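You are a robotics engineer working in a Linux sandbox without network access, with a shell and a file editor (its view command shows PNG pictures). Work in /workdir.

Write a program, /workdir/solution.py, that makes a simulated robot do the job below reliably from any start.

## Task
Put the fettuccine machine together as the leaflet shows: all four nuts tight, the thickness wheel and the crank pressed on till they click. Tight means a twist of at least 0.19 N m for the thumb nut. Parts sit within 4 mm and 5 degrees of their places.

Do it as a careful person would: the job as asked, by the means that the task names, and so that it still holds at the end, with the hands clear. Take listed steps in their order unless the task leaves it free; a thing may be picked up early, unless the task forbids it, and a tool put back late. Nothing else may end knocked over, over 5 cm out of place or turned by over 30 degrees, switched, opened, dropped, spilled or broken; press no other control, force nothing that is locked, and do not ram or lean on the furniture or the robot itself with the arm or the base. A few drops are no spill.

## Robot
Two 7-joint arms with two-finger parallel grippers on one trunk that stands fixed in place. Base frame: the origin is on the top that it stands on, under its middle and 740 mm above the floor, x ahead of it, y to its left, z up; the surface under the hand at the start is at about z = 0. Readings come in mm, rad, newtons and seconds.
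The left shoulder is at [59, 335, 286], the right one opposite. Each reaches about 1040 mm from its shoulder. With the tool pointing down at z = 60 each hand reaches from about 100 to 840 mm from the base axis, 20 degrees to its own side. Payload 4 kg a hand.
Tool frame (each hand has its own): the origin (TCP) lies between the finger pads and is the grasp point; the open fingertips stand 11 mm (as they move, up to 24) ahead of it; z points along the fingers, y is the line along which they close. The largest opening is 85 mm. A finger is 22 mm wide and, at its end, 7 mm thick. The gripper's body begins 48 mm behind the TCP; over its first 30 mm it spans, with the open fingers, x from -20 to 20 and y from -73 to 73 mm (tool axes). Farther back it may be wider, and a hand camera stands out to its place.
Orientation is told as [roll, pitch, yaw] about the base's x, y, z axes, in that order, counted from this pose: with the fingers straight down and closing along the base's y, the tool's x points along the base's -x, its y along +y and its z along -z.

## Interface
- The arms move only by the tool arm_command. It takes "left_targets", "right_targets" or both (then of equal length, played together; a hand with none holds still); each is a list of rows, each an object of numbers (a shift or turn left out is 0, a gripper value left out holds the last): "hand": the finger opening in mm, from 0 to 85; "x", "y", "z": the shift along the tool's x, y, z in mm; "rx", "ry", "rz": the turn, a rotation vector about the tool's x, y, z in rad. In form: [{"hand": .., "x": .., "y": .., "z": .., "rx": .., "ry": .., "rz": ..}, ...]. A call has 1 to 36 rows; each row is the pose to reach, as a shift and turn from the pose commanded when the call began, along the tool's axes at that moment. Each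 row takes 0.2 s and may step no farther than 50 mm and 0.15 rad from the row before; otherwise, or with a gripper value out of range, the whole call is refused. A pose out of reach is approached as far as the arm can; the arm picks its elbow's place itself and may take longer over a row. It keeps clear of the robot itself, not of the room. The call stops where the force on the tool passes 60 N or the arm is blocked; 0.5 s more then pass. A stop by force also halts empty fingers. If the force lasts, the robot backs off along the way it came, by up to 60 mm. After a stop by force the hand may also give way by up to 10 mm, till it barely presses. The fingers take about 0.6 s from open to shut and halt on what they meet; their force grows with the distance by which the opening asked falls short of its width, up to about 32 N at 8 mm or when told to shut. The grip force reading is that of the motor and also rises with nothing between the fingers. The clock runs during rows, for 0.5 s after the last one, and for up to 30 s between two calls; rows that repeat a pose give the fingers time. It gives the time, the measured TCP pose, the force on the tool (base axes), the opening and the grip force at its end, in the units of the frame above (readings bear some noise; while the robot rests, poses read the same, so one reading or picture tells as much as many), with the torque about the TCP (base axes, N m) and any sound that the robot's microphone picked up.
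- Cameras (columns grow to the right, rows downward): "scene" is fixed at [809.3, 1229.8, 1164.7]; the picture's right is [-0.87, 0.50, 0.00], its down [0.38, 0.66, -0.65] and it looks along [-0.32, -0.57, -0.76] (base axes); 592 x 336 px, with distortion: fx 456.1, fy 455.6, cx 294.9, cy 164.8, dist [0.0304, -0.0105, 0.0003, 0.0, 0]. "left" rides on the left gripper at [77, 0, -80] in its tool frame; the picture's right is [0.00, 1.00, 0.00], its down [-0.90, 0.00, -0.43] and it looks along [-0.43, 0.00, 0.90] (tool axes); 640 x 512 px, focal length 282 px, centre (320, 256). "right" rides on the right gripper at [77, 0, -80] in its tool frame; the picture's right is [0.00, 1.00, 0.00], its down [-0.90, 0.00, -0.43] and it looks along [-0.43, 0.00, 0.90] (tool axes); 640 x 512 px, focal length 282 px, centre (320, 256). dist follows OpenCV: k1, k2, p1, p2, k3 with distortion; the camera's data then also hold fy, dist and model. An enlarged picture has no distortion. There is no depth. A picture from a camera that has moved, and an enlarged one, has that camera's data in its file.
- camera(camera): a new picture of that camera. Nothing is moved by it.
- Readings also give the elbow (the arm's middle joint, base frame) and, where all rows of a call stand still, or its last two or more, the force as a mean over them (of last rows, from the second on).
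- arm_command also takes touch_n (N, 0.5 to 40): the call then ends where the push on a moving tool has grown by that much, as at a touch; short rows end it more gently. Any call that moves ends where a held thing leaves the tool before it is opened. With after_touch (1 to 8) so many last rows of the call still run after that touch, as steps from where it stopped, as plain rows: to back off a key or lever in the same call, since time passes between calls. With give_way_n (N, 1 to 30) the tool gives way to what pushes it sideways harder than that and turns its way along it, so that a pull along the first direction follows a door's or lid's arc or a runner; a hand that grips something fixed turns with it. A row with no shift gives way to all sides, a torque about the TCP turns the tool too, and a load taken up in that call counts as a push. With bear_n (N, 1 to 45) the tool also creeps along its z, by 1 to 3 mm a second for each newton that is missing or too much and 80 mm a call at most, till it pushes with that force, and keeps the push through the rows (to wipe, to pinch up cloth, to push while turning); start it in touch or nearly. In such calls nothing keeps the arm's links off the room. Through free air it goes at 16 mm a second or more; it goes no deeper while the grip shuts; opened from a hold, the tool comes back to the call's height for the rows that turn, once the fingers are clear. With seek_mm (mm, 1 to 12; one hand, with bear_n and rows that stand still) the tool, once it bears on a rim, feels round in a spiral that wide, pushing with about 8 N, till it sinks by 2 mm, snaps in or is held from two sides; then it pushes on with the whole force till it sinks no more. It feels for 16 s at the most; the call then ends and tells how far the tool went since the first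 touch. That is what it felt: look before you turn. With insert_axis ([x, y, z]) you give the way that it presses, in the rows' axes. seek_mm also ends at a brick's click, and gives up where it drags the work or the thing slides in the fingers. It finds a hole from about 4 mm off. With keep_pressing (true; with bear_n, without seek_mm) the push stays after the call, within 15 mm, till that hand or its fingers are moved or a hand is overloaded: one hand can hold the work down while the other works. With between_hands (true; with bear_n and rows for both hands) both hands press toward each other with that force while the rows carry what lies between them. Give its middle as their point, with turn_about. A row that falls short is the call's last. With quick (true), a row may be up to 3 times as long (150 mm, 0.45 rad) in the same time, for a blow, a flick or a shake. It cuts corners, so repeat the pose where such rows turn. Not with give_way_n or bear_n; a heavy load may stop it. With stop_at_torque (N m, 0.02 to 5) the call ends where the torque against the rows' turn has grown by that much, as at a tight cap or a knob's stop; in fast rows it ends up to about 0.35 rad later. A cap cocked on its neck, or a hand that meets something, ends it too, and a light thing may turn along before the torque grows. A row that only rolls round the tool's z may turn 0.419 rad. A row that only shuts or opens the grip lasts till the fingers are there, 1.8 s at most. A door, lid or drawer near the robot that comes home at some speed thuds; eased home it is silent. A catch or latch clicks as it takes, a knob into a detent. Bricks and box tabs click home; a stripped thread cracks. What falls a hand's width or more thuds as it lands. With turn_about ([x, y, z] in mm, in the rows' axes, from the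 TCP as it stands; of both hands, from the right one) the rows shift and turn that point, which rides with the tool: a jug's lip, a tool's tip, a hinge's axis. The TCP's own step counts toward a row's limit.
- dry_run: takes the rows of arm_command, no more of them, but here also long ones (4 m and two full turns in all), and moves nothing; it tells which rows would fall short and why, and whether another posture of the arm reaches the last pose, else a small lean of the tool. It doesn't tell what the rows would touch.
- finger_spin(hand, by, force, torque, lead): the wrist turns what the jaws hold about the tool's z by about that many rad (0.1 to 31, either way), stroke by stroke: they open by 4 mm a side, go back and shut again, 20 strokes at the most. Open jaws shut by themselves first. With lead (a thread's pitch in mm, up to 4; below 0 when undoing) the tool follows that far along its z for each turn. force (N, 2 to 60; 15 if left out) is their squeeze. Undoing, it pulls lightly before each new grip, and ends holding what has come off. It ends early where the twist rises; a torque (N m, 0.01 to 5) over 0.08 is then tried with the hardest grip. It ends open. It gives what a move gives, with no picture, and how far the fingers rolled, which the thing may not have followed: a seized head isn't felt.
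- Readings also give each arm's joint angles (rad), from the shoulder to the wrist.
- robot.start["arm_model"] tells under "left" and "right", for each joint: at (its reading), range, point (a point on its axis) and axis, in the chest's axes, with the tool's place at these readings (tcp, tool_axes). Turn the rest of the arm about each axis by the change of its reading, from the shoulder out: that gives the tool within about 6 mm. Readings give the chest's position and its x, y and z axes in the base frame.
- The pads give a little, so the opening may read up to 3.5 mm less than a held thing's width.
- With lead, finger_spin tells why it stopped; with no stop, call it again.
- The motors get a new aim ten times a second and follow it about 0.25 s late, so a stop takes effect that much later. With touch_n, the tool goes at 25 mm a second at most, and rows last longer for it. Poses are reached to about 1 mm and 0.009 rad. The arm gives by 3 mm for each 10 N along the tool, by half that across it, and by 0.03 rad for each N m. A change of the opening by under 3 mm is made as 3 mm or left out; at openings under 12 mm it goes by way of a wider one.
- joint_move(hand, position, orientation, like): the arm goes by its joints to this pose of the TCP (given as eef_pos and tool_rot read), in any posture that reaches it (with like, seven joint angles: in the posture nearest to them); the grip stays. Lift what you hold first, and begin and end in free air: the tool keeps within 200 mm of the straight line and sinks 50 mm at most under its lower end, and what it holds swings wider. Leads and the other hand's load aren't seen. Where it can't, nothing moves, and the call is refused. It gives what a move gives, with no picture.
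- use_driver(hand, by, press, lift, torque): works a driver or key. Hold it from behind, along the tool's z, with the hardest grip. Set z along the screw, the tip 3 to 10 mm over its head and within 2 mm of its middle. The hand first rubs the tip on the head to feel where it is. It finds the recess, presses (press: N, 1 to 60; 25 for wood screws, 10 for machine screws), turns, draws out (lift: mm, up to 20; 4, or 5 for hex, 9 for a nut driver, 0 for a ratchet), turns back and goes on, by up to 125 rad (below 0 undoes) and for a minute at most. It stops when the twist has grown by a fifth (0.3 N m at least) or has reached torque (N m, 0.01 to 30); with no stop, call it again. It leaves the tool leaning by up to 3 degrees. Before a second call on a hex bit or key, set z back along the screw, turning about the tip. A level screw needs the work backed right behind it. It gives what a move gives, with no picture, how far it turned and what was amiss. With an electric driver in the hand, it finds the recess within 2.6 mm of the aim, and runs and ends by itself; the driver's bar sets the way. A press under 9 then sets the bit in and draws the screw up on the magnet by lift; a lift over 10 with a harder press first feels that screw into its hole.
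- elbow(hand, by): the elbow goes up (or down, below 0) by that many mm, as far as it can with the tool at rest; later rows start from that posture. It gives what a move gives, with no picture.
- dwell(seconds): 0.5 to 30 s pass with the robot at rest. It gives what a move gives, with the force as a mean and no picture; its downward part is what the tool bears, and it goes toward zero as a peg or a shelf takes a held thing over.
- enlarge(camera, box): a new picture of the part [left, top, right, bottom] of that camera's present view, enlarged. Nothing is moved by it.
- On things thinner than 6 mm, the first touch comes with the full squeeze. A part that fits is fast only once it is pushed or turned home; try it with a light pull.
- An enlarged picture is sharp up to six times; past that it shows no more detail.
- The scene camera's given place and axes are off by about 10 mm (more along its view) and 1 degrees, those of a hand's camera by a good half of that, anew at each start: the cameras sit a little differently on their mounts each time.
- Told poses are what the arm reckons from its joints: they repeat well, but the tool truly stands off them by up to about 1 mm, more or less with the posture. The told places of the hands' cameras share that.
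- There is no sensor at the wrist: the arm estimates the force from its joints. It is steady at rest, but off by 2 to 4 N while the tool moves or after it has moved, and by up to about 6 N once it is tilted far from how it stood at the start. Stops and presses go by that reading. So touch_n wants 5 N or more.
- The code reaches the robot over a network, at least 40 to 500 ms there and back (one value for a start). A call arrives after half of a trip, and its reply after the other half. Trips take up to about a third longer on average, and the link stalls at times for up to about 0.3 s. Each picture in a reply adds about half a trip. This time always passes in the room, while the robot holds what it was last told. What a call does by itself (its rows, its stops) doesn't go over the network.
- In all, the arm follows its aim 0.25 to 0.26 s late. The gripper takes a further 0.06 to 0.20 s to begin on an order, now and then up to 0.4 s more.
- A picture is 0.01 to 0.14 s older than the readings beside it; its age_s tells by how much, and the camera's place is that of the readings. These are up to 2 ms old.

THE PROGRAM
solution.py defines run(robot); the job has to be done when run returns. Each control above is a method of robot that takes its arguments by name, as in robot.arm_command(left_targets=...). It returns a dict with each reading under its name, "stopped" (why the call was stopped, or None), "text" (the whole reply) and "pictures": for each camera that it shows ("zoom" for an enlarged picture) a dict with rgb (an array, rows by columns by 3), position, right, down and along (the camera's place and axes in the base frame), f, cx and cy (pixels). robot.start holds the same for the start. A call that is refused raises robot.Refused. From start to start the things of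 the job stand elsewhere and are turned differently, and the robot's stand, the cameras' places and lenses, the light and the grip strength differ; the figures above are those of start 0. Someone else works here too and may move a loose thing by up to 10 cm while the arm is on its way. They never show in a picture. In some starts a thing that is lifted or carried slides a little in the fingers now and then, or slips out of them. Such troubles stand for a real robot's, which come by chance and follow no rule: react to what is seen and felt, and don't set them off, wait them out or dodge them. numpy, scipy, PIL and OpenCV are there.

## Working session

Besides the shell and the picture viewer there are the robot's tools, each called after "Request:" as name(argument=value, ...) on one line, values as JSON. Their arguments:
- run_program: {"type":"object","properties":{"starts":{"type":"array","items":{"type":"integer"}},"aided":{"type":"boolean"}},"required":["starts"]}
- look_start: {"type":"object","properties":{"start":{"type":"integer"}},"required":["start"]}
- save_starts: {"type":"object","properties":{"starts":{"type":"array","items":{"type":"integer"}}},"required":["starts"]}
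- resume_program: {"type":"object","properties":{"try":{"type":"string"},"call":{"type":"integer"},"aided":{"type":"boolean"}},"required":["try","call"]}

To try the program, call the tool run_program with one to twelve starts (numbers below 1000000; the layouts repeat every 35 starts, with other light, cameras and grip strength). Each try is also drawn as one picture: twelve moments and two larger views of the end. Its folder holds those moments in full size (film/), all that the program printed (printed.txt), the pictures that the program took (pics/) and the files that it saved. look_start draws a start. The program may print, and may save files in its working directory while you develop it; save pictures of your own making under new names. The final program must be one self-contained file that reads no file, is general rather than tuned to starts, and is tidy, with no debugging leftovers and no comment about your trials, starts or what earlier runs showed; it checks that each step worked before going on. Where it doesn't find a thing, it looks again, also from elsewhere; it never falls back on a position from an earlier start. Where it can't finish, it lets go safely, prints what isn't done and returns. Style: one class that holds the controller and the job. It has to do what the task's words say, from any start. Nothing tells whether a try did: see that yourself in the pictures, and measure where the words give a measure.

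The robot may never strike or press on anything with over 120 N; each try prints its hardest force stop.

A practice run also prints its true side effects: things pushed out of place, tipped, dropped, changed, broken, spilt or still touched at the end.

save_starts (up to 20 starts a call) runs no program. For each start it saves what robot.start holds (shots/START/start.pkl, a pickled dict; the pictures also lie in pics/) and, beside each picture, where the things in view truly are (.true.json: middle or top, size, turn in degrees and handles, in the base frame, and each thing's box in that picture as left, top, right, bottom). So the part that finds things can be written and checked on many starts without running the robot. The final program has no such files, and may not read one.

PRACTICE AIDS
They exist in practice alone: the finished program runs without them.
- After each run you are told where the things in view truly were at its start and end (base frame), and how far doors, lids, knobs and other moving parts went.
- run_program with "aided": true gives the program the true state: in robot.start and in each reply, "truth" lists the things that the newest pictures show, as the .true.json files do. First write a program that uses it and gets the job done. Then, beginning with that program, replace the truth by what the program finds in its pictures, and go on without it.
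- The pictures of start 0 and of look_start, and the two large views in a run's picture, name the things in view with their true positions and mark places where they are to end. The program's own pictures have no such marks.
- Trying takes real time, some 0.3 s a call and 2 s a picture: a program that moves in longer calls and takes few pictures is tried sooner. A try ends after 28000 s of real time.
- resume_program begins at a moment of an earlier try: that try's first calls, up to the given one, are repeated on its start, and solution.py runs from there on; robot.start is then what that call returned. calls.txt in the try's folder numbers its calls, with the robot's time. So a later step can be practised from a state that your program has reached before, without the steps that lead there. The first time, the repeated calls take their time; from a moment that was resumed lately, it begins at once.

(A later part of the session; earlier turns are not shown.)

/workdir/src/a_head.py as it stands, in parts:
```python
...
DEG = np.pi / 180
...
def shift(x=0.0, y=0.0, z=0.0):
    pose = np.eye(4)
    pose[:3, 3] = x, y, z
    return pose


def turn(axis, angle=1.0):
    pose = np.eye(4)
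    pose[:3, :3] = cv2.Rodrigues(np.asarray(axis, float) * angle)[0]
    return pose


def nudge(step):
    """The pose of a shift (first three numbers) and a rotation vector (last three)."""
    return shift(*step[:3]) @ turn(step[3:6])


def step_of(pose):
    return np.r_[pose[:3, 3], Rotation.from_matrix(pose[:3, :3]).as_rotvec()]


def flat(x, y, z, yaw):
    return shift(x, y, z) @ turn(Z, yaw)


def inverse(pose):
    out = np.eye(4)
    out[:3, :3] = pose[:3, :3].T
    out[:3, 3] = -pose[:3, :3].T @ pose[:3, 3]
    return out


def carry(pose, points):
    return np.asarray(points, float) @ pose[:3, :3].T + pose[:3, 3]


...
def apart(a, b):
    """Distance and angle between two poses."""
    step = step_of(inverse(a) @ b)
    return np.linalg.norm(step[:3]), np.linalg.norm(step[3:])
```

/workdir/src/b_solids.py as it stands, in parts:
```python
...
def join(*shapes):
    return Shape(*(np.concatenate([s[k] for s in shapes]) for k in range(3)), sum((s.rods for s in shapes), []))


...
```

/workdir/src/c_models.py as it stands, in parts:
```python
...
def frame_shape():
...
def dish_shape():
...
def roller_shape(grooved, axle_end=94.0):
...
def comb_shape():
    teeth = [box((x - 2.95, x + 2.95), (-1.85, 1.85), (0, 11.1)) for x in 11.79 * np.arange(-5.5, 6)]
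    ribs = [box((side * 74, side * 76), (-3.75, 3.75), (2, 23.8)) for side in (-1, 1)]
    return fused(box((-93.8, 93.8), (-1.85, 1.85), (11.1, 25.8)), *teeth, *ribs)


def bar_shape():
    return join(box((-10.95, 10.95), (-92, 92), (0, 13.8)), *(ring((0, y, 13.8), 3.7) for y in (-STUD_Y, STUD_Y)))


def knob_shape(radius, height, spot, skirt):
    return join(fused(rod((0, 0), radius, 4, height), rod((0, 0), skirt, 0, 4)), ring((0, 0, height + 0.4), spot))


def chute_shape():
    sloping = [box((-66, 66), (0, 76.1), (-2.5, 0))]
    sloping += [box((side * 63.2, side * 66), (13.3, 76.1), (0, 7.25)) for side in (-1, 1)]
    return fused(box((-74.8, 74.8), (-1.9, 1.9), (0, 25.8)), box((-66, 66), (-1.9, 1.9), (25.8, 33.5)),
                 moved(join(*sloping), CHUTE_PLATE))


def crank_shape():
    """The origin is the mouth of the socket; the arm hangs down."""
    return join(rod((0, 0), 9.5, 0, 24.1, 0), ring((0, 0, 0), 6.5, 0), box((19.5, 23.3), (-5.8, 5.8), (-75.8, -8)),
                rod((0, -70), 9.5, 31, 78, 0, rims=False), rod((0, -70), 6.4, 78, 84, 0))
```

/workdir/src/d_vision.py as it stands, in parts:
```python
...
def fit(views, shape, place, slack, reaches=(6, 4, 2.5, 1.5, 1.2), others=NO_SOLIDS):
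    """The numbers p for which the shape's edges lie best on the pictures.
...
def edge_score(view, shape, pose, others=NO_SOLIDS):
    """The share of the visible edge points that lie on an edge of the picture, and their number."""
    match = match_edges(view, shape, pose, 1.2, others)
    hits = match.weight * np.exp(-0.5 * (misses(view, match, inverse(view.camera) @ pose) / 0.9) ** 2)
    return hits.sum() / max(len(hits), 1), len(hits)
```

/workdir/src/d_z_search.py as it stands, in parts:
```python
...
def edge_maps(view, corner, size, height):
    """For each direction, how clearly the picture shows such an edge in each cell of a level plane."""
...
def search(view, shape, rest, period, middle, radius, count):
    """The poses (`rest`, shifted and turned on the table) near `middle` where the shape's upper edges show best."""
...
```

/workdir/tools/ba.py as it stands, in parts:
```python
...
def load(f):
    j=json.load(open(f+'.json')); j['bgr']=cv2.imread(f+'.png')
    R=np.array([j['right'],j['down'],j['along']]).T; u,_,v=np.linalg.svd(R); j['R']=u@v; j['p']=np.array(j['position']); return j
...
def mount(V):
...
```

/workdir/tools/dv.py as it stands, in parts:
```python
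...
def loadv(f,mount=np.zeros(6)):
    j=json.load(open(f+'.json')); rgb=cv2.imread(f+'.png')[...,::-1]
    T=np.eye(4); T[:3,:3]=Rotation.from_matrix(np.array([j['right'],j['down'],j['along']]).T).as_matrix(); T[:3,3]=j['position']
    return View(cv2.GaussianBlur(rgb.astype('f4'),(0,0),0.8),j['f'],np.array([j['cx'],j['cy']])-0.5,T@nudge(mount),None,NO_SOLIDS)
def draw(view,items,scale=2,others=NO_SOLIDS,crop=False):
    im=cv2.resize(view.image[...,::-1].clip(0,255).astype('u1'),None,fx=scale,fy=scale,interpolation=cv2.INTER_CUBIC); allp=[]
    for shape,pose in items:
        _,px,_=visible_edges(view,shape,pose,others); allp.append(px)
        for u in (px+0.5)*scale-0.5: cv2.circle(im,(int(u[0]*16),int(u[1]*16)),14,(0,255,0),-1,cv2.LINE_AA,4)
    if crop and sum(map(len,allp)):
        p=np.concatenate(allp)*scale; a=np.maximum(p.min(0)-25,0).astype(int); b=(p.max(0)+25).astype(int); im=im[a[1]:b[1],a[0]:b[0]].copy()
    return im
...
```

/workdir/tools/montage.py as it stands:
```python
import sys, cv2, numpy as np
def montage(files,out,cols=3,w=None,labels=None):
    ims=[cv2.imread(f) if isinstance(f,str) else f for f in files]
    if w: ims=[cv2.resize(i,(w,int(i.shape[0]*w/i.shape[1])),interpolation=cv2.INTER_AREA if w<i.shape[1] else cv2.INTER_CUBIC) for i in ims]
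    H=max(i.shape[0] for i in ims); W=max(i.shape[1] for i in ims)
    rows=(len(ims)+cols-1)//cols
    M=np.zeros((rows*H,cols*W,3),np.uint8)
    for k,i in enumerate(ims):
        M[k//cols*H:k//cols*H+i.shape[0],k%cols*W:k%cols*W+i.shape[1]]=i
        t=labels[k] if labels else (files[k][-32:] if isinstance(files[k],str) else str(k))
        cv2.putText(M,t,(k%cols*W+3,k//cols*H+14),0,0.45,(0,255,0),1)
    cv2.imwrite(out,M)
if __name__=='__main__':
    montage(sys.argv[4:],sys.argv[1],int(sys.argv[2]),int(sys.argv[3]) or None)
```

Request:
run_program(starts=[1,4,10,13,21,30,32,34], aided=true)

```text
start 1: the program ran to its end; ended at 47 s after 19 calls; force stops 0; side effects: none; picture: runs/013_start1/film.png
truly, at the start (base frame, mm): pasta machine frame middle [375.0, 344.0, 75.0], turned 105.0 degrees; long grooved roller middle [359.0, 17.0, 24.0], turned 169.0 degrees; short grooved roller middle [451.0, -5.0, 24.0], turned 168.0 degrees; smooth roller middle [404.0, 1.0, 24.0], turned 168.0 degrees; smooth roller middle [311.0, 11.0, 24.0], turned 168.0 degrees; scraper comb middle [271.0, 16.0, 32.0], turned 84.0 degrees; feed chute middle [211.0, 22.0, 51.0], turned 84.0 degrees; flour dish middle [290.0, 722.0, 13.0], turned 90.0 degrees; bearing bar middle [307.0, 545.0, 11.0], turned 90.0 degrees; bearing bar middle [307.0, 600.0, 11.0], turned 90.0 degrees; thumb nut middle [430.0, 545.0, 13.0], turned 90.0 degrees; thumb nut middle [430.0, 600.0, 13.0], turned 90.0 degrees; thumb nut middle [482.0, 545.0, 13.0], turned 90.0 degrees; thumb nut middle [482.0, 600.0, 13.0], turned 90.0 degrees; thickness wheel middle [278.0, 839.0, 10.0], turned -96.0 degrees; hand crank middle [448.0, 690.0, 14.0], turned 180.0 degrees
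truly, at the end (base frame, mm): pasta machine frame middle [375.0, 344.0, 75.0], turned 105.0 degrees; long grooved roller middle [359.0, 17.0, 24.0], turned 169.0 degrees; short grooved roller middle [451.0, -5.0, 24.0], turned 168.0 degrees; smooth roller middle [404.0, 1.0, 24.0], turned 168.0 degrees; smooth roller middle [311.0, 11.0, 24.0], turned 168.0 degrees; scraper comb middle [271.0, 16.0, 32.0], turned 84.0 degrees; feed chute middle [211.0, 22.0, 51.0], turned 84.0 degrees; flour dish middle [290.0, 722.0, 13.0], turned 90.0 degrees; bearing bar middle [307.0, 545.0, 11.0], turned 90.0 degrees; bearing bar middle [307.0, 600.0, 11.0], turned 90.0 degrees; thumb nut middle [430.0, 545.0, 13.0], turned 90.0 degrees; thumb nut middle [430.0, 600.0, 13.0], turned 90.0 degrees; thumb nut middle [482.0, 545.0, 13.0], turned 90.0 degrees; thumb nut middle [482.0, 600.0, 13.0], turned 90.0 degrees; thickness wheel middle [278.0, 839.0, 10.0], turned -96.0 degrees; hand crank middle [448.0, 690.0, 14.0], turned 180.0 degrees
jm 3.2 0.52 None
jm 10.8 0.59 None
jm 18.4 0.71 None
jm 24.9 0.27 None
jm 32.0 0.71 None
jm 37.6 0.66 None
jm 45.0 0.67 None

start 4: the program ran to its end; ended at 52 s after 19 calls; force stops 0; side effects: none; picture: runs/013_start4/film.png
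truly, at the start (base frame, mm): pasta machine frame middle [313.0, 305.0, 75.0], turned -88.0 degrees; long grooved roller middle [342.0, -26.0, 24.0], turned 167.0 degrees; short grooved roller middle [433.0, -52.0, 24.0], turned 166.0 degrees; smooth roller middle [386.0, -45.0, 24.0], turned 166.0 degrees; smooth roller middle [293.0, -30.0, 24.0], turned 166.0 degrees; scraper comb middle [254.0, -24.0, 32.0], turned 81.0 degrees; feed chute middle [194.0, -15.0, 51.0], turned 81.0 degrees; flour dish middle [240.0, 672.0, 13.0], turned 90.0 degrees; bearing bar middle [257.0, 495.0, 11.0], turned 90.0 degrees; bearing bar middle [257.0, 550.0, 11.0], turned 90.0 degrees; thumb nut middle [380.0, 495.0, 13.0], turned 90.0 degrees; thumb nut middle [380.0, 550.0, 13.0], turned 90.0 degrees; thumb nut middle [432.0, 495.0, 13.0], turned 90.0 degrees; thumb nut middle [432.0, 550.0, 13.0], turned 90.0 degrees; thickness wheel middle [366.0, 726.0, 14.0], turned -11.0 degrees; hand crank middle [398.0, 640.0, 14.0], turned 180.0 degrees
truly, at the end (base frame, mm): pasta machine frame middle [313.0, 305.0, 75.0], turned -88.0 degrees; long grooved roller middle [342.0, -26.0, 24.0], turned 167.0 degrees; short grooved roller middle [433.0, -52.0, 24.0], turned 166.0 degrees; smooth roller middle [386.0, -45.0, 24.0], turned 166.0 degrees; smooth roller middle [293.0, -30.0, 24.0], turned 166.0 degrees; scraper comb middle [254.0, -24.0, 32.0], turned 81.0 degrees; feed chute middle [194.0, -15.0, 51.0], turned 81.0 degrees; flour dish middle [240.0, 672.0, 13.0], turned 90.0 degrees; bearing bar middle [257.0, 495.0, 11.0], turned 90.0 degrees; bearing bar middle [257.0, 550.0, 11.0], turned 90.0 degrees; thumb nut middle [380.0, 495.0, 13.0], turned 90.0 degrees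; thumb nut middle [380.0, 550.0, 13.0], turned 90.0 degrees; thumb nut middle [432.0, 495.0, 13.0], turned 90.0 degrees; thumb nut middle [432.0, 550.0, 13.0], turned 90.0 degrees; thickness wheel middle [366.0, 726.0, 14.0], turned -11.0 degrees; hand crank middle [398.0, 640.0, 14.0], turned 180.0 degrees
jm 3.3 0.52 None
jm 11.0 0.59 None
jm 19.0 0.57 None
jm 27.7 0.21 None
jm 34.8 0.58 None
jm 41.8 0.66 None
jm 49.7 0.67 None

start 10: the program ran to its end; ended at 44 s after 19 calls; force stops 0; side effects: none; picture: runs/013_start10/film.png
truly, at the start (base frame, mm): pasta machine frame middle [266.0, 337.0, 75.0], turned 113.0 degrees; long grooved roller middle [274.0, 7.0, 24.0], turned 169.0 degrees; short grooved roller middle [366.0, -16.0, 24.0], turned 168.0 degrees; smooth roller middle [319.0, -10.0, 24.0], turned 168.0 degrees; smooth roller middle [226.0, 1.0, 24.0], turned 168.0 degrees; scraper comb middle [186.0, 6.0, 32.0], turned 83.0 degrees; feed chute middle [126.0, 13.0, 51.0], turned 83.0 degrees; flour dish middle [179.0, 712.0, 13.0], turned -172.0 degrees; bearing bar middle [207.0, 545.0, 11.0], turned 90.0 degrees; bearing bar middle [207.0, 600.0, 11.0], turned 90.0 degrees; thumb nut middle [330.0, 545.0, 13.0], turned 90.0 degrees; thumb nut middle [330.0, 600.0, 13.0], turned 90.0 degrees; thumb nut middle [382.0, 545.0, 13.0], turned 90.0 degrees; thumb nut middle [382.0, 600.0, 13.0], turned 90.0 degrees; thickness wheel middle [370.0, 765.0, 14.0], turned 90.0 degrees; hand crank middle [348.0, 690.0, 14.0], turned 180.0 degrees
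truly, at the end (base frame, mm): pasta machine frame middle [266.0, 337.0, 75.0], turned 113.0 degrees; long grooved roller middle [274.0, 7.0, 24.0], turned 169.0 degrees; short grooved roller middle [366.0, -16.0, 24.0], turned 168.0 degrees; smooth roller middle [319.0, -10.0, 24.0], turned 168.0 degrees; smooth roller middle [226.0, 1.0, 24.0], turned 168.0 degrees; scraper comb middle [186.0, 6.0, 32.0], turned 83.0 degrees; feed chute middle [126.0, 13.0, 51.0], turned 83.0 degrees; flour dish middle [179.0, 712.0, 13.0], turned -172.0 degrees; bearing bar middle [207.0, 545.0, 11.0], turned 90.0 degrees; bearing bar middle [207.0, 600.0, 11.0], turned 90.0 degrees; thumb nut middle [330.0, 545.0, 13.0], turned 90.0 degrees; thumb nut middle [330.0, 600.0, 13.0], turned 90.0 degrees; thumb nut middle [382.0, 545.0, 13.0], turned 90.0 degrees; thumb nut middle [382.0, 600.0, 13.0], turned 90.0 degrees; thickness wheel middle [370.0, 765.0, 14.0], turned 90.0 degrees; hand crank middle [348.0, 690.0, 14.0], turned 180.0 degrees
jm 3.1 0.52 None
jm 8.8 0.59 None
jm 16.3 0.49 None
jm 21.8 0.19 None
jm 30.3 0.48 None
jm 35.9 0.66 None
jm 42.7 0.67 None

start 13: the program ran to its end; ended at 43 s after 19 calls; force stops 0; side effects: none; picture: runs/013_start13/film.png
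truly, at the start (base frame, mm): pasta machine frame middle [332.0, 386.0, 75.0], turned -4.0 degrees; long grooved roller middle [381.0, 42.0, 24.0], turned 180.0 degrees; short grooved roller middle [476.0, 32.0, 24.0], turned 179.0 degrees; smooth roller middle [429.0, 31.0, 24.0], turned 179.0 degrees; smooth roller middle [335.0, 29.0, 24.0], turned 179.0 degrees; scraper comb middle [296.0, 28.0, 32.0], turned 91.0 degrees; feed chute middle [259.0, 82.0, 30.0], turned -86.0 degrees; flour dish middle [290.0, 722.0, 13.0], turned 90.0 degrees; bearing bar middle [307.0, 545.0, 11.0], turned 90.0 degrees; bearing bar middle [307.0, 600.0, 11.0], turned 90.0 degrees; thumb nut middle [430.0, 545.0, 13.0], turned 90.0 degrees; thumb nut middle [430.0, 600.0, 13.0], turned 90.0 degrees; thumb nut middle [482.0, 545.0, 13.0], turned 90.0 degrees; thumb nut middle [482.0, 600.0, 13.0], turned 90.0 degrees; thickness wheel middle [375.0, 834.0, 10.0], turned 123.0 degrees; hand crank middle [448.0, 690.0, 14.0], turned 180.0 degrees
truly, at the end (base frame, mm): pasta machine frame middle [332.0, 386.0, 75.0], turned -4.0 degrees; long grooved roller middle [381.0, 42.0, 24.0], turned 180.0 degrees; short grooved roller middle [476.0, 32.0, 24.0], turned 179.0 degrees; smooth roller middle [429.0, 31.0, 24.0], turned 179.0 degrees; smooth roller middle [335.0, 29.0, 24.0], turned 179.0 degrees; scraper comb middle [296.0, 28.0, 32.0], turned 91.0 degrees; feed chute middle [259.0, 82.0, 30.0], turned -86.0 degrees; flour dish middle [290.0, 722.0, 13.0], turned 90.0 degrees; bearing bar middle [307.0, 545.0, 11.0], turned 90.0 degrees; bearing bar middle [307.0, 600.0, 11.0], turned 90.0 degrees; thumb nut middle [430.0, 545.0, 13.0], turned 90.0 degrees; thumb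 nut middle [430.0, 600.0, 13.0], turned 90.0 degrees; thumb nut middle [482.0, 545.0, 13.0], turned 90.0 degrees; thumb nut middle [482.0, 600.0, 13.0], turned 90.0 degrees; thickness wheel middle [375.0, 834.0, 10.0], turned 123.0 degrees; hand crank middle [448.0, 690.0, 14.0], turned 180.0 degrees
jm 3.0 0.52 None
jm 10.3 0.59 None
jm 17.8 0.64 None
jm 22.7 0.24 None
jm 30.4 0.61 None
jm 35.2 0.66 None
jm 41.5 0.67 None

start 21: the program ran to its end; ended at 46 s after 19 calls; force stops 0; side effects: none; picture: runs/013_start21/film.png
truly, at the start (base frame, mm): pasta machine frame middle [318.0, 288.0, 75.0], turned 17.0 degrees; long grooved roller middle [322.0, -33.0, 24.0], turned 173.0 degrees; short grooved roller middle [415.0, -54.0, 24.0], turned 172.0 degrees; smooth roller middle [368.0, -49.0, 24.0], turned 172.0 degrees; smooth roller middle [274.0, -39.0, 24.0], turned 172.0 degrees; scraper comb middle [235.0, -35.0, 32.0], turned 84.0 degrees; feed chute middle [182.0, 40.0, 51.0], turned 84.0 degrees; flour dish middle [240.0, 672.0, 13.0], turned 90.0 degrees; bearing bar middle [257.0, 495.0, 11.0], turned 90.0 degrees; bearing bar middle [257.0, 550.0, 11.0], turned 90.0 degrees; thumb nut middle [380.0, 495.0, 13.0], turned 90.0 degrees; thumb nut middle [380.0, 550.0, 13.0], turned 90.0 degrees; thumb nut middle [432.0, 495.0, 13.0], turned 90.0 degrees; thumb nut middle [432.0, 550.0, 13.0], turned 90.0 degrees; thickness wheel middle [385.0, 721.0, 14.0], turned -106.0 degrees; hand crank middle [398.0, 640.0, 14.0], turned 180.0 degrees
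truly, at the end (base frame, mm): pasta machine frame middle [318.0, 288.0, 75.0], turned 17.0 degrees; long grooved roller middle [322.0, -33.0, 24.0], turned 173.0 degrees; short grooved roller middle [415.0, -54.0, 24.0], turned 172.0 degrees; smooth roller middle [368.0, -49.0, 24.0], turned 172.0 degrees; smooth roller middle [274.0, -39.0, 24.0], turned 172.0 degrees; scraper comb middle [235.0, -35.0, 32.0], turned 84.0 degrees; feed chute middle [182.0, 40.0, 51.0], turned 84.0 degrees; flour dish middle [240.0, 672.0, 13.0], turned 90.0 degrees; bearing bar middle [257.0, 495.0, 11.0], turned 90.0 degrees; bearing bar middle [257.0, 550.0, 11.0], turned 90.0 degrees; thumb nut middle [380.0, 495.0, 13.0], turned 90.0 degrees; thumb nut middle [380.0, 550.0, 13.0], turned 90.0 degrees; thumb nut middle [432.0, 495.0, 13.0], turned 90.0 degrees; thumb nut middle [432.0, 550.0, 13.0], turned 90.0 degrees; thickness wheel middle [385.0, 721.0, 14.0], turned -106.0 degrees; hand crank middle [398.0, 640.0, 14.0], turned 180.0 degrees
jm 3.2 0.52 None
jm 10.8 0.59 None
jm 17.6 0.58 None
jm 25.5 0.22 None
jm 31.1 0.6 None
jm 37.1 0.66 None
jm 44.2 0.67 None

start 30: the program ran to its end; ended at 44 s after 19 calls; force stops 0; side effects: none; picture: runs/013_start30/film.png
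truly, at the start (base frame, mm): pasta machine frame middle [289.0, 300.0, 75.0], turned 111.0 degrees; long grooved roller middle [264.0, -19.0, 24.0], turned 178.0 degrees; short grooved roller middle [358.0, -26.0, 24.0], turned 177.0 degrees; smooth roller middle [311.0, -28.0, 24.0], turned 177.0 degrees; smooth roller middle [217.0, -32.0, 24.0], turned 177.0 degrees; scraper comb middle [177.0, -34.0, 32.0], turned 92.0 degrees; feed chute middle [117.0, -37.0, 51.0], turned 92.0 degrees; flour dish middle [190.0, 672.0, 13.0], turned 90.0 degrees; bearing bar middle [207.0, 495.0, 11.0], turned 90.0 degrees; bearing bar middle [207.0, 550.0, 11.0], turned 90.0 degrees; thumb nut middle [330.0, 495.0, 13.0], turned 90.0 degrees; thumb nut middle [330.0, 550.0, 13.0], turned 90.0 degrees; thumb nut middle [382.0, 495.0, 13.0], turned 90.0 degrees; thumb nut middle [382.0, 550.0, 13.0], turned 90.0 degrees; thickness wheel middle [203.0, 788.0, 10.0], turned -62.0 degrees; hand crank middle [348.0, 640.0, 14.0], turned 180.0 degrees
truly, at the end (base frame, mm): pasta machine frame middle [289.0, 300.0, 75.0], turned 111.0 degrees; long grooved roller middle [264.0, -19.0, 24.0], turned 178.0 degrees; short grooved roller middle [358.0, -26.0, 24.0], turned 177.0 degrees; smooth roller middle [311.0, -28.0, 24.0], turned 177.0 degrees; smooth roller middle [217.0, -32.0, 24.0], turned 177.0 degrees; scraper comb middle [177.0, -34.0, 32.0], turned 92.0 degrees; feed chute middle [117.0, -37.0, 51.0], turned 92.0 degrees; flour dish middle [190.0, 672.0, 13.0], turned 90.0 degrees; bearing bar middle [207.0, 495.0, 11.0], turned 90.0 degrees; bearing bar middle [207.0, 550.0, 11.0], turned 90.0 degrees; thumb nut middle [330.0, 495.0, 13.0], turned 90.0 degrees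; thumb nut middle [330.0, 550.0, 13.0], turned 90.0 degrees; thumb nut middle [382.0, 495.0, 13.0], turned 90.0 degrees; thumb nut middle [382.0, 550.0, 13.0], turned 90.0 degrees; thickness wheel middle [203.0, 788.0, 10.0], turned -62.0 degrees; hand crank middle [348.0, 640.0, 14.0], turned 180.0 degrees
jm 3.1 0.52 None
jm 10.8 0.59 None
jm 17.5 0.52 None
jm 25.6 0.2 None
jm 30.5 0.54 None
jm 36.3 0.66 None
jm 42.8 0.67 None

start 32: the program ran to its end; ended at 49 s after 19 calls; force stops 0; side effects: none; picture: runs/013_start32/film.png
truly, at the start (base frame, mm): pasta machine frame middle [343.0, 340.0, 75.0], turned -21.0 degrees; long grooved roller middle [375.0, 13.0, 24.0], turned 166.0 degrees; short grooved roller middle [465.0, -14.0, 24.0], turned 166.0 degrees; smooth roller middle [419.0, -6.0, 24.0], turned 166.0 degrees; smooth roller middle [326.0, 9.0, 24.0], turned 166.0 degrees; scraper comb middle [287.0, 15.0, 32.0], turned 81.0 degrees; feed chute middle [175.0, 14.0, 6.0], turned 82.0 degrees; flour dish middle [290.0, 722.0, 13.0], turned 90.0 degrees; bearing bar middle [307.0, 545.0, 11.0], turned 90.0 degrees; bearing bar middle [307.0, 600.0, 11.0], turned 90.0 degrees; thumb nut middle [430.0, 545.0, 13.0], turned 90.0 degrees; thumb nut middle [430.0, 600.0, 13.0], turned 90.0 degrees; thumb nut middle [482.0, 545.0, 13.0], turned 90.0 degrees; thumb nut middle [482.0, 600.0, 13.0], turned 90.0 degrees; thickness wheel middle [272.0, 837.0, 10.0], turned 2.0 degrees; hand crank middle [448.0, 690.0, 14.0], turned 180.0 degrees
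truly, at the end (base frame, mm): pasta machine frame middle [343.0, 340.0, 75.0], turned -21.0 degrees; long grooved roller middle [375.0, 13.0, 24.0], turned 166.0 degrees; short grooved roller middle [465.0, -14.0, 24.0], turned 166.0 degrees; smooth roller middle [419.0, -6.0, 24.0], turned 166.0 degrees; smooth roller middle [326.0, 9.0, 24.0], turned 166.0 degrees; scraper comb middle [287.0, 15.0, 32.0], turned 81.0 degrees; feed chute middle [175.0, 14.0, 6.0], turned 82.0 degrees; flour dish middle [290.0, 722.0, 13.0], turned 90.0 degrees; bearing bar middle [307.0, 545.0, 11.0], turned 90.0 degrees; bearing bar middle [307.0, 600.0, 11.0], turned 90.0 degrees; thumb nut middle [430.0, 545.0, 13.0], turned 90.0 degrees; thumb nut middle [430.0, 600.0, 13.0], turned 90.0 degrees; thumb nut middle [482.0, 545.0, 13.0], turned 90.0 degrees; thumb nut middle [482.0, 600.0, 13.0], turned 90.0 degrees; thickness wheel middle [272.0, 837.0, 10.0], turned 2.0 degrees; hand crank middle [448.0, 690.0, 14.0], turned 180.0 degrees
jm 3.2 0.52 None
jm 11.2 0.59 None
jm 19.1 0.64 None
jm 26.1 0.23 None
jm 33.5 0.63 None
jm 39.4 0.66 None
jm 46.7 0.67 None

start 34: the program ran to its end; ended at 49 s after 19 calls; force stops 0; side effects: none; picture: runs/013_start34/film.png
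truly, at the start (base frame, mm): pasta machine frame middle [319.0, 296.0, 75.0], turned -146.0 degrees; long grooved roller middle [340.0, -25.0, 24.0], turned 176.0 degrees; short grooved roller middle [434.0, -39.0, 24.0], turned 175.0 degrees; smooth roller middle [387.0, -38.0, 24.0], turned 175.0 degrees; smooth roller middle [293.0, -35.0, 24.0], turned 175.0 degrees; scraper comb middle [253.0, -34.0, 32.0], turned 88.0 degrees; feed chute middle [193.0, 11.0, 50.0], turned 88.0 degrees; flour dish middle [240.0, 672.0, 13.0], turned 90.0 degrees; bearing bar middle [257.0, 495.0, 11.0], turned 90.0 degrees; bearing bar middle [257.0, 550.0, 11.0], turned 90.0 degrees; thumb nut middle [380.0, 495.0, 13.0], turned 90.0 degrees; thumb nut middle [380.0, 550.0, 13.0], turned 90.0 degrees; thumb nut middle [432.0, 495.0, 13.0], turned 90.0 degrees; thumb nut middle [432.0, 550.0, 13.0], turned 90.0 degrees; thickness wheel middle [364.0, 717.0, 14.0], turned 107.0 degrees; hand crank middle [398.0, 640.0, 14.0], turned 180.0 degrees
truly, at the end (base frame, mm): pasta machine frame middle [319.0, 296.0, 75.0], turned -146.0 degrees; long grooved roller middle [340.0, -25.0, 24.0], turned 176.0 degrees; short grooved roller middle [434.0, -39.0, 24.0], turned 175.0 degrees; smooth roller middle [387.0, -38.0, 24.0], turned 175.0 degrees; smooth roller middle [293.0, -35.0, 24.0], turned 175.0 degrees; scraper comb middle [253.0, -34.0, 32.0], turned 88.0 degrees; feed chute middle [193.0, 11.0, 50.0], turned 88.0 degrees; flour dish middle [240.0, 672.0, 13.0], turned 90.0 degrees; bearing bar middle [257.0, 495.0, 11.0], turned 90.0 degrees; bearing bar middle [257.0, 550.0, 11.0], turned 90.0 degrees; thumb nut middle [380.0, 495.0, 13.0], turned 90.0 degrees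; thumb nut middle [380.0, 550.0, 13.0], turned 90.0 degrees; thumb nut middle [432.0, 495.0, 13.0], turned 90.0 degrees; thumb nut middle [432.0, 550.0, 13.0], turned 90.0 degrees; thickness wheel middle [364.0, 717.0, 14.0], turned 107.0 degrees; hand crank middle [398.0, 640.0, 14.0], turned 180.0 degrees
jm 3.2 0.52 None
jm 10.6 0.59 None
jm 18.0 0.58 None
jm 26.2 0.22 None
jm 32.4 0.6 None
jm 39.0 0.65 None
jm 46.6 0.67 None
```

```bash
cd /workdir; python3 tools/montage.py tmp/m1.png 6 330 runs/013_start{1,10,13,32}/{s0,f0,f1,f2,s1,s2}.png; cat > tools/t_search.py <<'E'
from dv import *
import time
FR=frame_shape(); print(len(FR.points),len(FR.solids))
def truth(run): return json.load(open(run+'/truth.json'))
def calib(V,pose):
    place=lambda p,k:(V[k].camera@nudge(p[6:]),pose@nudge(p[:6]))
    p=fit(V,FR,place,[8,8,.3,1e-4,1e-4,.05,6,6,8,.012,.012,.012],(14,10,7,5,3,2,1.5,1.2))
    return pose@nudge(p[:6]),p[6:]
if __name__=='__main__':
  for run in sorted(glob.glob('/workdir/runs/013_*')):
    T=[t for t in truth(run) if 'frame' in t['name']][0]
    v=loadv(run+'/s0'); t=time.time()
    C=search(v,FR,np.eye(4),2*np.pi,(330,300),170,4); t1=time.time()-t
    Tp=flat(*T['centre'][:2],0,T['yaw']*DEG)@shift(20.5)
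    print(run[-7:],'%.1fs'%t1,[(round(float(s),2),round(apart(p,Tp)[0]),round(apart(p,Tp)[1]/DEG)) for s,p in C])
    V=[loadv(run+'/'+k) for k in('s0','f0','f1','f2')]; t=time.time()
    pose,m=calib(V,C[0][1]); 
    print('   %.1fs'%(time.time()-t),step_of(inverse(Tp)@pose)[[0,1,2,5]]*[1,1,1,1/DEG],m*[1,1,1,1/DEG,1/DEG,1/DEG],[round(edge_score(v._replace(camera=v.camera@nudge(m)),FR,pose)[0],2) for v in V])
    np.save(run+'/mount.npy',m)
E
cd tools; python3 t_search.py
```

```text
3506 27
_start1 1.3s [(0.39, 2, 1), (0.19, 26, 1), (0.18, 26, 2), (0.15, 57, 1)]
   1.5s [0.869 0.568 0.181 0.67 ] [ 2.163  0.99   1.176  0.272 -0.241 -0.174] [np.float64(0.72), np.float64(0.71), np.float64(0.68), np.float64(0.63)]
start10 0.8s [(0.22, 2, 0), (0.15, 19, 179), (0.14, 14, 179), (0.13, 44, 90)]
   1.1s [-0.35  -1.133 -0.087  0.147] [ 0.118 -0.703 17.624 -0.156 -0.505  0.014] [np.float64(0.78), np.float64(0.75), np.float64(0.62), np.float64(0.7)]
start13 0.8s [(0.31, 7, 1), (0.19, 33, 1), (0.18, 17, 0), (0.17, 62, 1)]
   1.0s [ 0.999  0.272 -0.027  0.143] [ 2.577 -1.58  -6.843 -0.28   0.786  0.269] [np.float64(0.73), np.float64(0.72), np.float64(0.7), np.float64(0.7)]
start21 0.8s [(0.38, 3, 0), (0.18, 28, 0), (0.17, 23, 0), (0.15, 54, 1)]
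   1.0s [-0.428  0.221 -0.097  0.3  ] [-1.597  3.294  0.192 -0.006 -0.014 -0.072] [np.float64(0.75), np.float64(0.73), np.float64(0.74), np.float64(0.7)]
start30 0.8s [(0.31, 4, 0), (0.19, 27, 0), (0.16, 19, 1), (0.15, 56, 0)]
   1.0s [ 1.031  0.978 -0.166  0.381] [-5.192  3.12  -7.454 -0.249  0.244 -0.418] [np.float64(0.74), np.float64(0.76), np.float64(0.74), np.float64(0.73)]
start32 0.8s [(0.41, 2, 0), (0.19, 15, 0), (0.18, 25, 0), (0.15, 58, 0)]
   1.0s [ 0.826 -0.762 -0.03  -0.139] [-0.767 -0.387  2.445 -0.136  0.261  0.187] [np.float64(0.78), np.float64(0.76), np.float64(0.75), np.float64(0.71)]
start34 0.8s [(0.29, 7, 0), (0.16, 31, 0), (0.15, 21, 1), (0.13, 60, 179)]
   1.1s [ 0.979 -0.426  0.157 -0.473] [ 1.03  -3.676 -6.121 -0.063  0.138  0.769] [np.float64(0.73), np.float64(0.72), np.float64(0.72), np.float64(0.7)]
_start4 0.8s [(0.33, 7, 0), (0.16, 54, 179), (0.16, 170, 180), (0.15, 186, 90)]
   1.1s [ 1.214 -0.292 -0.022 -0.42 ] [-3.551 -0.855  5.181  0.319 -0.35   0.289] [np.float64(0.7), np.float64(0.73), np.float64(0.75), np.float64(0.65)]
```

View /workdir/tmp/m1.png

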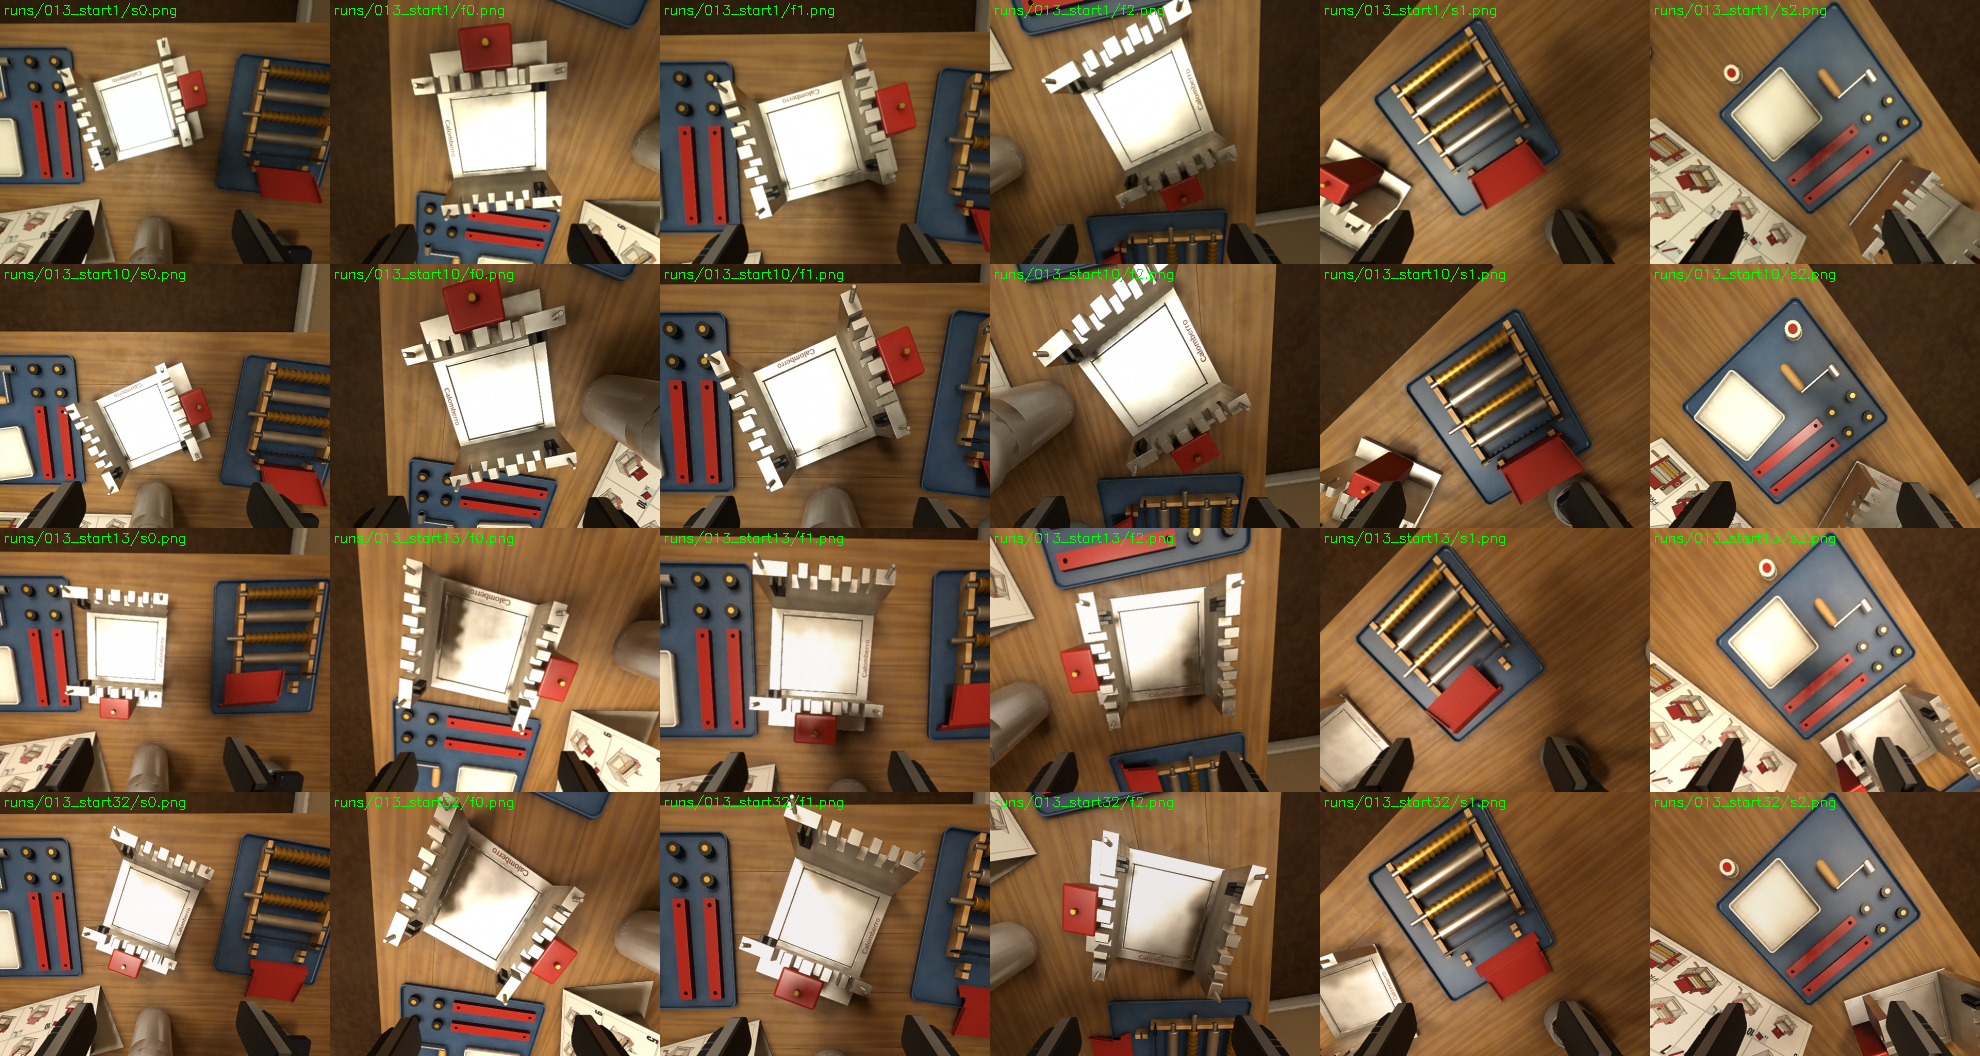

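```bash
cd /workdir/tools; cat > t_parts.py <<'E'
from dv import *
import time
P={'smooth roller':(roller_shape(False),shift(z=24),np.pi,'s1'),'short grooved roller':(roller_shape(True),shift(z=24),np.pi,'s1'),'long grooved roller':(roller_shape(True,117),shift(z=24),2*np.pi,'s1'),
'scraper comb':(comb_shape(),shift(z=19),np.pi,'s1'),'feed chute':(chute_shape(),shift(z=7)@turn(X,-1.8*DEG),2*np.pi,'s1'),
'flour dish':(dish_shape(),shift(z=4),np.pi,'s2'),'bearing bar':(bar_shape(),shift(z=4),np.pi,'s2'),'thumb nut':(knob_shape(12.2,17,5.05,9),shift(z=4),0,'s2'),
'thickness wheel':(knob_shape(15,20.2,8.7,16.5),shift(z=2),0,'s2'),'hand crank':(crank_shape(),shift(z=13.5)@turn(X,90*DEG),2*np.pi,'s2')}
for name,(sh,rest,period,pic) in P.items():
  print(name)
  for run in sorted(glob.glob('/workdir/runs/013_*'))[::int(sys.argv[1])]:
    T=np.array([t['centre'] for t in json.load(open(run+'/truth.json')) if t['name']==name] or [[0,0,0]])
    v=loadv(run+'/'+pic,np.load(run+'/mount.npy')); t=time.time()
    C=search(v,sh,rest,period,(300,0) if pic=='s1' else (330,680),220,len(T)+2); t1=time.time()-t; out=[]
    for s,pose in C:
        p=fit([v],sh,lambda p,k:(v.camera,shift(*p[:3])@pose@turn(pose[2,:3],p[3])),[4,4,2,.04],(4,2.5,1.5,1.2))
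        pose=shift(*p[:3])@pose@turn(pose[2,:3],p[3]); c=carry(pose,(sh.points.min(0)+sh.points.max(0))/2)
        out.append('%.2f/%.2f d%d z%.1f'%(s,edge_score(v,sh,pose)[0],np.linalg.norm(T[:,:2]-c[:2],axis=1).min(),p[2]))
    print('  ',run[-2:],'%.1fs %.1fs'%(t1,time.time()-t),' | '.join(out))
E
python3 t_parts.py 2
```

```text
smooth roller
   t1 0.5s 0.6s 0.24/0.39 d60 z0.1 | 0.24/0.52 d112 z-0.6 | 0.24/0.50 d107 z-0.5 | 0.23/0.57 d61 z0.5
   13 0.5s 0.5s 0.27/0.67 d60 z-0.3 | 0.27/0.65 d60 z-0.2 | 0.26/0.68 d58 z-0.2 | 0.25/0.52 d115 z0.5
   30 0.5s 0.5s 0.28/0.51 d116 z-0.2 | 0.27/0.49 d107 z-0.2 | 0.26/0.61 d65 z-0.1 | 0.25/0.60 d66 z0.0
   34 0.5s 0.5s 0.26/0.49 d117 z-0.4 | 0.26/0.46 d107 z-0.3 | 0.26/0.49 d110 z-0.4 | 0.24/0.47 d108 z-0.2
short grooved roller
   t1 0.5s 0.7s 0.12/0.32 d107 z-0.5 | 0.11/0.26 d140 z-0.3 | 0.11/0.26 d148 z-0.1
   13 0.5s 0.7s 0.12/0.30 d108 z-0.3 | 0.12/0.26 d83 z-0.6 | 0.11/0.22 d70 z-0.6
   30 0.5s 0.7s 0.12/0.22 d92 z0.5 | 0.12/0.30 d107 z-0.5 | 0.11/0.31 d95 z0.4
   34 0.5s 0.6s 0.12/0.30 d107 z-0.4 | 0.12/0.23 d135 z1.0 | 0.11/0.29 d97 z0.5
long grooved roller
   t1 0.8s 0.9s 0.12/0.27 d70 z-0.6 | 0.12/0.29 d70 z-0.7 | 0.11/0.26 d72 z0.2
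   13 0.7s 0.9s 0.12/0.30 d69 z-0.5 | 0.12/0.31 d95 z-0.1 | 0.12/0.31 d91 z0.2
   30 0.8s 0.9s 0.12/0.29 d71 z-0.7 | 0.11/0.29 d60 z0.3 | 0.11/0.21 d75 z-0.1
   34 0.7s 0.9s 0.12/0.27 d72 z0.1 | 0.11/0.24 d53 z0.0 | 0.11/0.31 d70 z-0.1
scraper comb
   t1 0.4s 0.5s 0.28/0.38 d130 z-0.1 | 0.27/0.36 d156 z-0.2 | 0.27/0.37 d133 z-0.0
   13 0.4s 0.4s 0.29/0.51 d149 z-0.0 | 0.28/0.43 d100 z-0.0 | 0.28/0.51 d141 z0.0
   30 0.4s 0.5s 0.33/0.34 d169 z-0.1 | 0.33/0.34 d165 z-0.0 | 0.32/0.63 d255 z-0.2
   34 0.4s 0.5s 0.32/0.39 d149 z0.0 | 0.32/0.38 d132 z-0.1 | 0.32/0.36 d159 z-0.1
feed chute
   t1 0.7s 0.8s 0.32/0.56 d4 z0.4 | 0.22/0.48 d66 z-0.3 | 0.22/0.50 d67 z-0.3
   13 0.8s 0.8s 0.24/0.42 d14 z-0.0 | 0.23/0.40 d113 z-0.7 | 0.22/0.37 d154 z-0.5
   30 0.8s 0.8s 0.28/0.67 d0 z0.5 | 0.26/0.36 d293 z-0.3 | 0.25/0.40 d229 z0.7
   34 0.7s 0.8s 0.35/0.67 d0 z0.3 | 0.24/0.42 d18 z0.7 | 0.22/0.35 d190 z0.4
flour dish
   t1 0.3s 0.4s 0.36/0.79 d3 z-0.2 | 0.28/0.50 d16 z0.0 | 0.26/0.54 d133 z-2.1
   13 0.3s 0.4s 0.38/0.90 d0 z0.6 | 0.28/0.57 d18 z0.5 | 0.27/0.28 d178 z-0.4
   30 0.3s 0.4s 0.39/0.85 d0 z0.2 | 0.28/0.33 d198 z-0.3 | 0.27/0.43 d125 z-0.0
   34 0.4s 0.4s 0.39/0.93 d0 z-0.1 | 0.28/0.59 d13 z0.0 | 0.27/0.64 d20 z-0.0
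bearing bar
   t1 0.4s 0.4s 0.43/0.72 d1 z-0.2 | 0.38/0.87 d1 z0.2 | 0.31/0.52 d43 z-0.2 | 0.29/0.27 d21 z-0.1
   13 0.3s 0.4s 0.42/0.77 d0 z-0.1 | 0.40/0.91 d0 z0.2 | 0.31/0.30 d22 z-0.0 | 0.29/0.69 d42 z0.0
   30 0.4s 0.4s 0.39/0.93 d1 z-0.1 | 0.33/0.90 d1 z-0.1 | 0.29/0.52 d199 z-0.2 | 0.28/0.71 d41 z-0.2
   34 0.4s 0.4s 0.38/0.92 d0 z0.1 | 0.32/0.88 d0 z0.1 | 0.29/0.54 d199 z-0.4 | 0.29/0.69 d42 z-0.1
thumb nut
   t1 0.1s 0.2s 0.39/0.77 d2 z-0.1 | 0.39/0.80 d2 z-0.1 | 0.37/0.76 d2 z-0.1 | 0.36/0.44 d287 z-0.0 | 0.35/0.75 d1 z-0.1 | 0.21/0.31 d42 z0.0
   13 0.1s 0.2s 0.41/0.85 d0 z-0.2 | 0.40/0.82 d0 z-0.1 | 0.37/0.78 d0 z-0.0 | 0.36/0.79 d0 z-0.1 | 0.36/0.46 d240 z-0.1 | 0.23/0.37 d42 z0.0
   30 0.1s 0.1s 0.39/0.85 d0 z-0.1 | 0.39/0.81 d0 z-0.1 | 0.38/0.83 d0 z-0.0 | 0.38/0.50 d273 z-0.0 | 0.36/0.77 d0 z-0.1 | 0.21/0.46 d43 z0.0
   34 0.1s 0.1s 0.40/0.83 d0 z-0.2 | 0.40/0.85 d0 z-0.2 | 0.39/0.81 d0 z-0.1 | 0.38/0.79 d0 z-0.1 | 0.38/0.51 d170 z-0.1 | 0.23/0.44 d42 z0.0
thickness wheel
   t1 0.1s 0.1s 0.39/0.80 d0 z-0.6 | 0.20/0.19 d334 z-0.0 | 0.19/0.28 d363 z0.1
   13 0.1s 0.1s 0.40/0.80 d1 z-0.6 | 0.22/0.33 d299 z0.1 | 0.20/0.31 d312 z-0.1
   30 0.1s 0.1s 0.40/0.80 d1 z-0.6 | 0.22/0.38 d299 z-0.1 | 0.21/0.34 d346 z0.1
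   34 0.1s 0.1s 0.47/0.77 d0 z-0.3 | 0.21/0.32 d185 z0.0 | 0.21/0.34 d238 z0.0
hand crank
   t1 0.7s 0.8s 0.35/0.72 d3 z0.0 | 0.28/0.42 d145 z-0.0 | 0.27/0.39 d156 z0.0
   13 0.7s 0.8s 0.37/0.78 d2 z-0.2 | 0.28/0.39 d110 z0.1 | 0.28/0.44 d147 z-0.2
   30 0.7s 0.8s 0.36/0.78 d1 z-0.1 | 0.28/0.42 d110 z-0.0 | 0.27/0.44 d150 z0.0
   34 0.7s 0.8s 0.36/0.76 d1 z-0.1 | 0.28/0.41 d109 z0.0 | 0.27/0.42 d151 z0.1
```

```bash
cd /workdir/tools; cat > t1.py <<'E'
from dv import *
run='/workdir/runs/013_start30'
v=loadv(run+'/s1',np.load(run+'/mount.npy'))
T=json.load(open(run+'/truth.json'))
print([(t['name'],t['centre']) for t in T if 'oller' in t['name'] or 'comb' in t['name']])
items=[(roller_shape(False),flat(311,-28,24,92*DEG)),(roller_shape(True),flat(358,-26,24,92*DEG)),(comb_shape(),flat(177,-34,19,92*DEG))]
for s,p in items: print(edge_score(v,s,p), [(round(float(a),2),b[:2,3]) for a,b in search(v,s,shift(z=p[2,3]),np.pi,p[:2,3],20,2)])
a=draw(v,items,3,crop=True)
m=edge_maps(v,np.array([100,-200.]),(200,200),24)
b=cv2.resize(np.hstack([m[...,0],m[...,4]])*300+100,None,fx=2.5,fy=2.5).clip(0,255).astype('u1')
montage([a,cv2.cvtColor(b,cv2.COLOR_GRAY2BGR)],'/workdir/tmp/m1.png',2)
E
python3 t1.py
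```

```text
[('long grooved roller', [264.0, -19.0, 24.0]), ('short grooved roller', [358.0, -26.0, 24.0]), ('smooth roller', [311.0, -28.0, 24.0]), ('smooth roller', [217.0, -32.0, 24.0]), ('scraper comb', [177.0, -34.0, 32.0])]
(np.float64(0.6884081783952362), 215) [(0.26, array([311., -28.])), (0.21, array([311., -44.]))]
(np.float64(0.3211676433588862), 810) [(0.1, array([374., -12.])), (0.09, array([376., -38.]))]
(np.float64(0.3883834273241643), 395) [(0.17, array([179., -34.])), (0.15, array([177., -22.]))]
```

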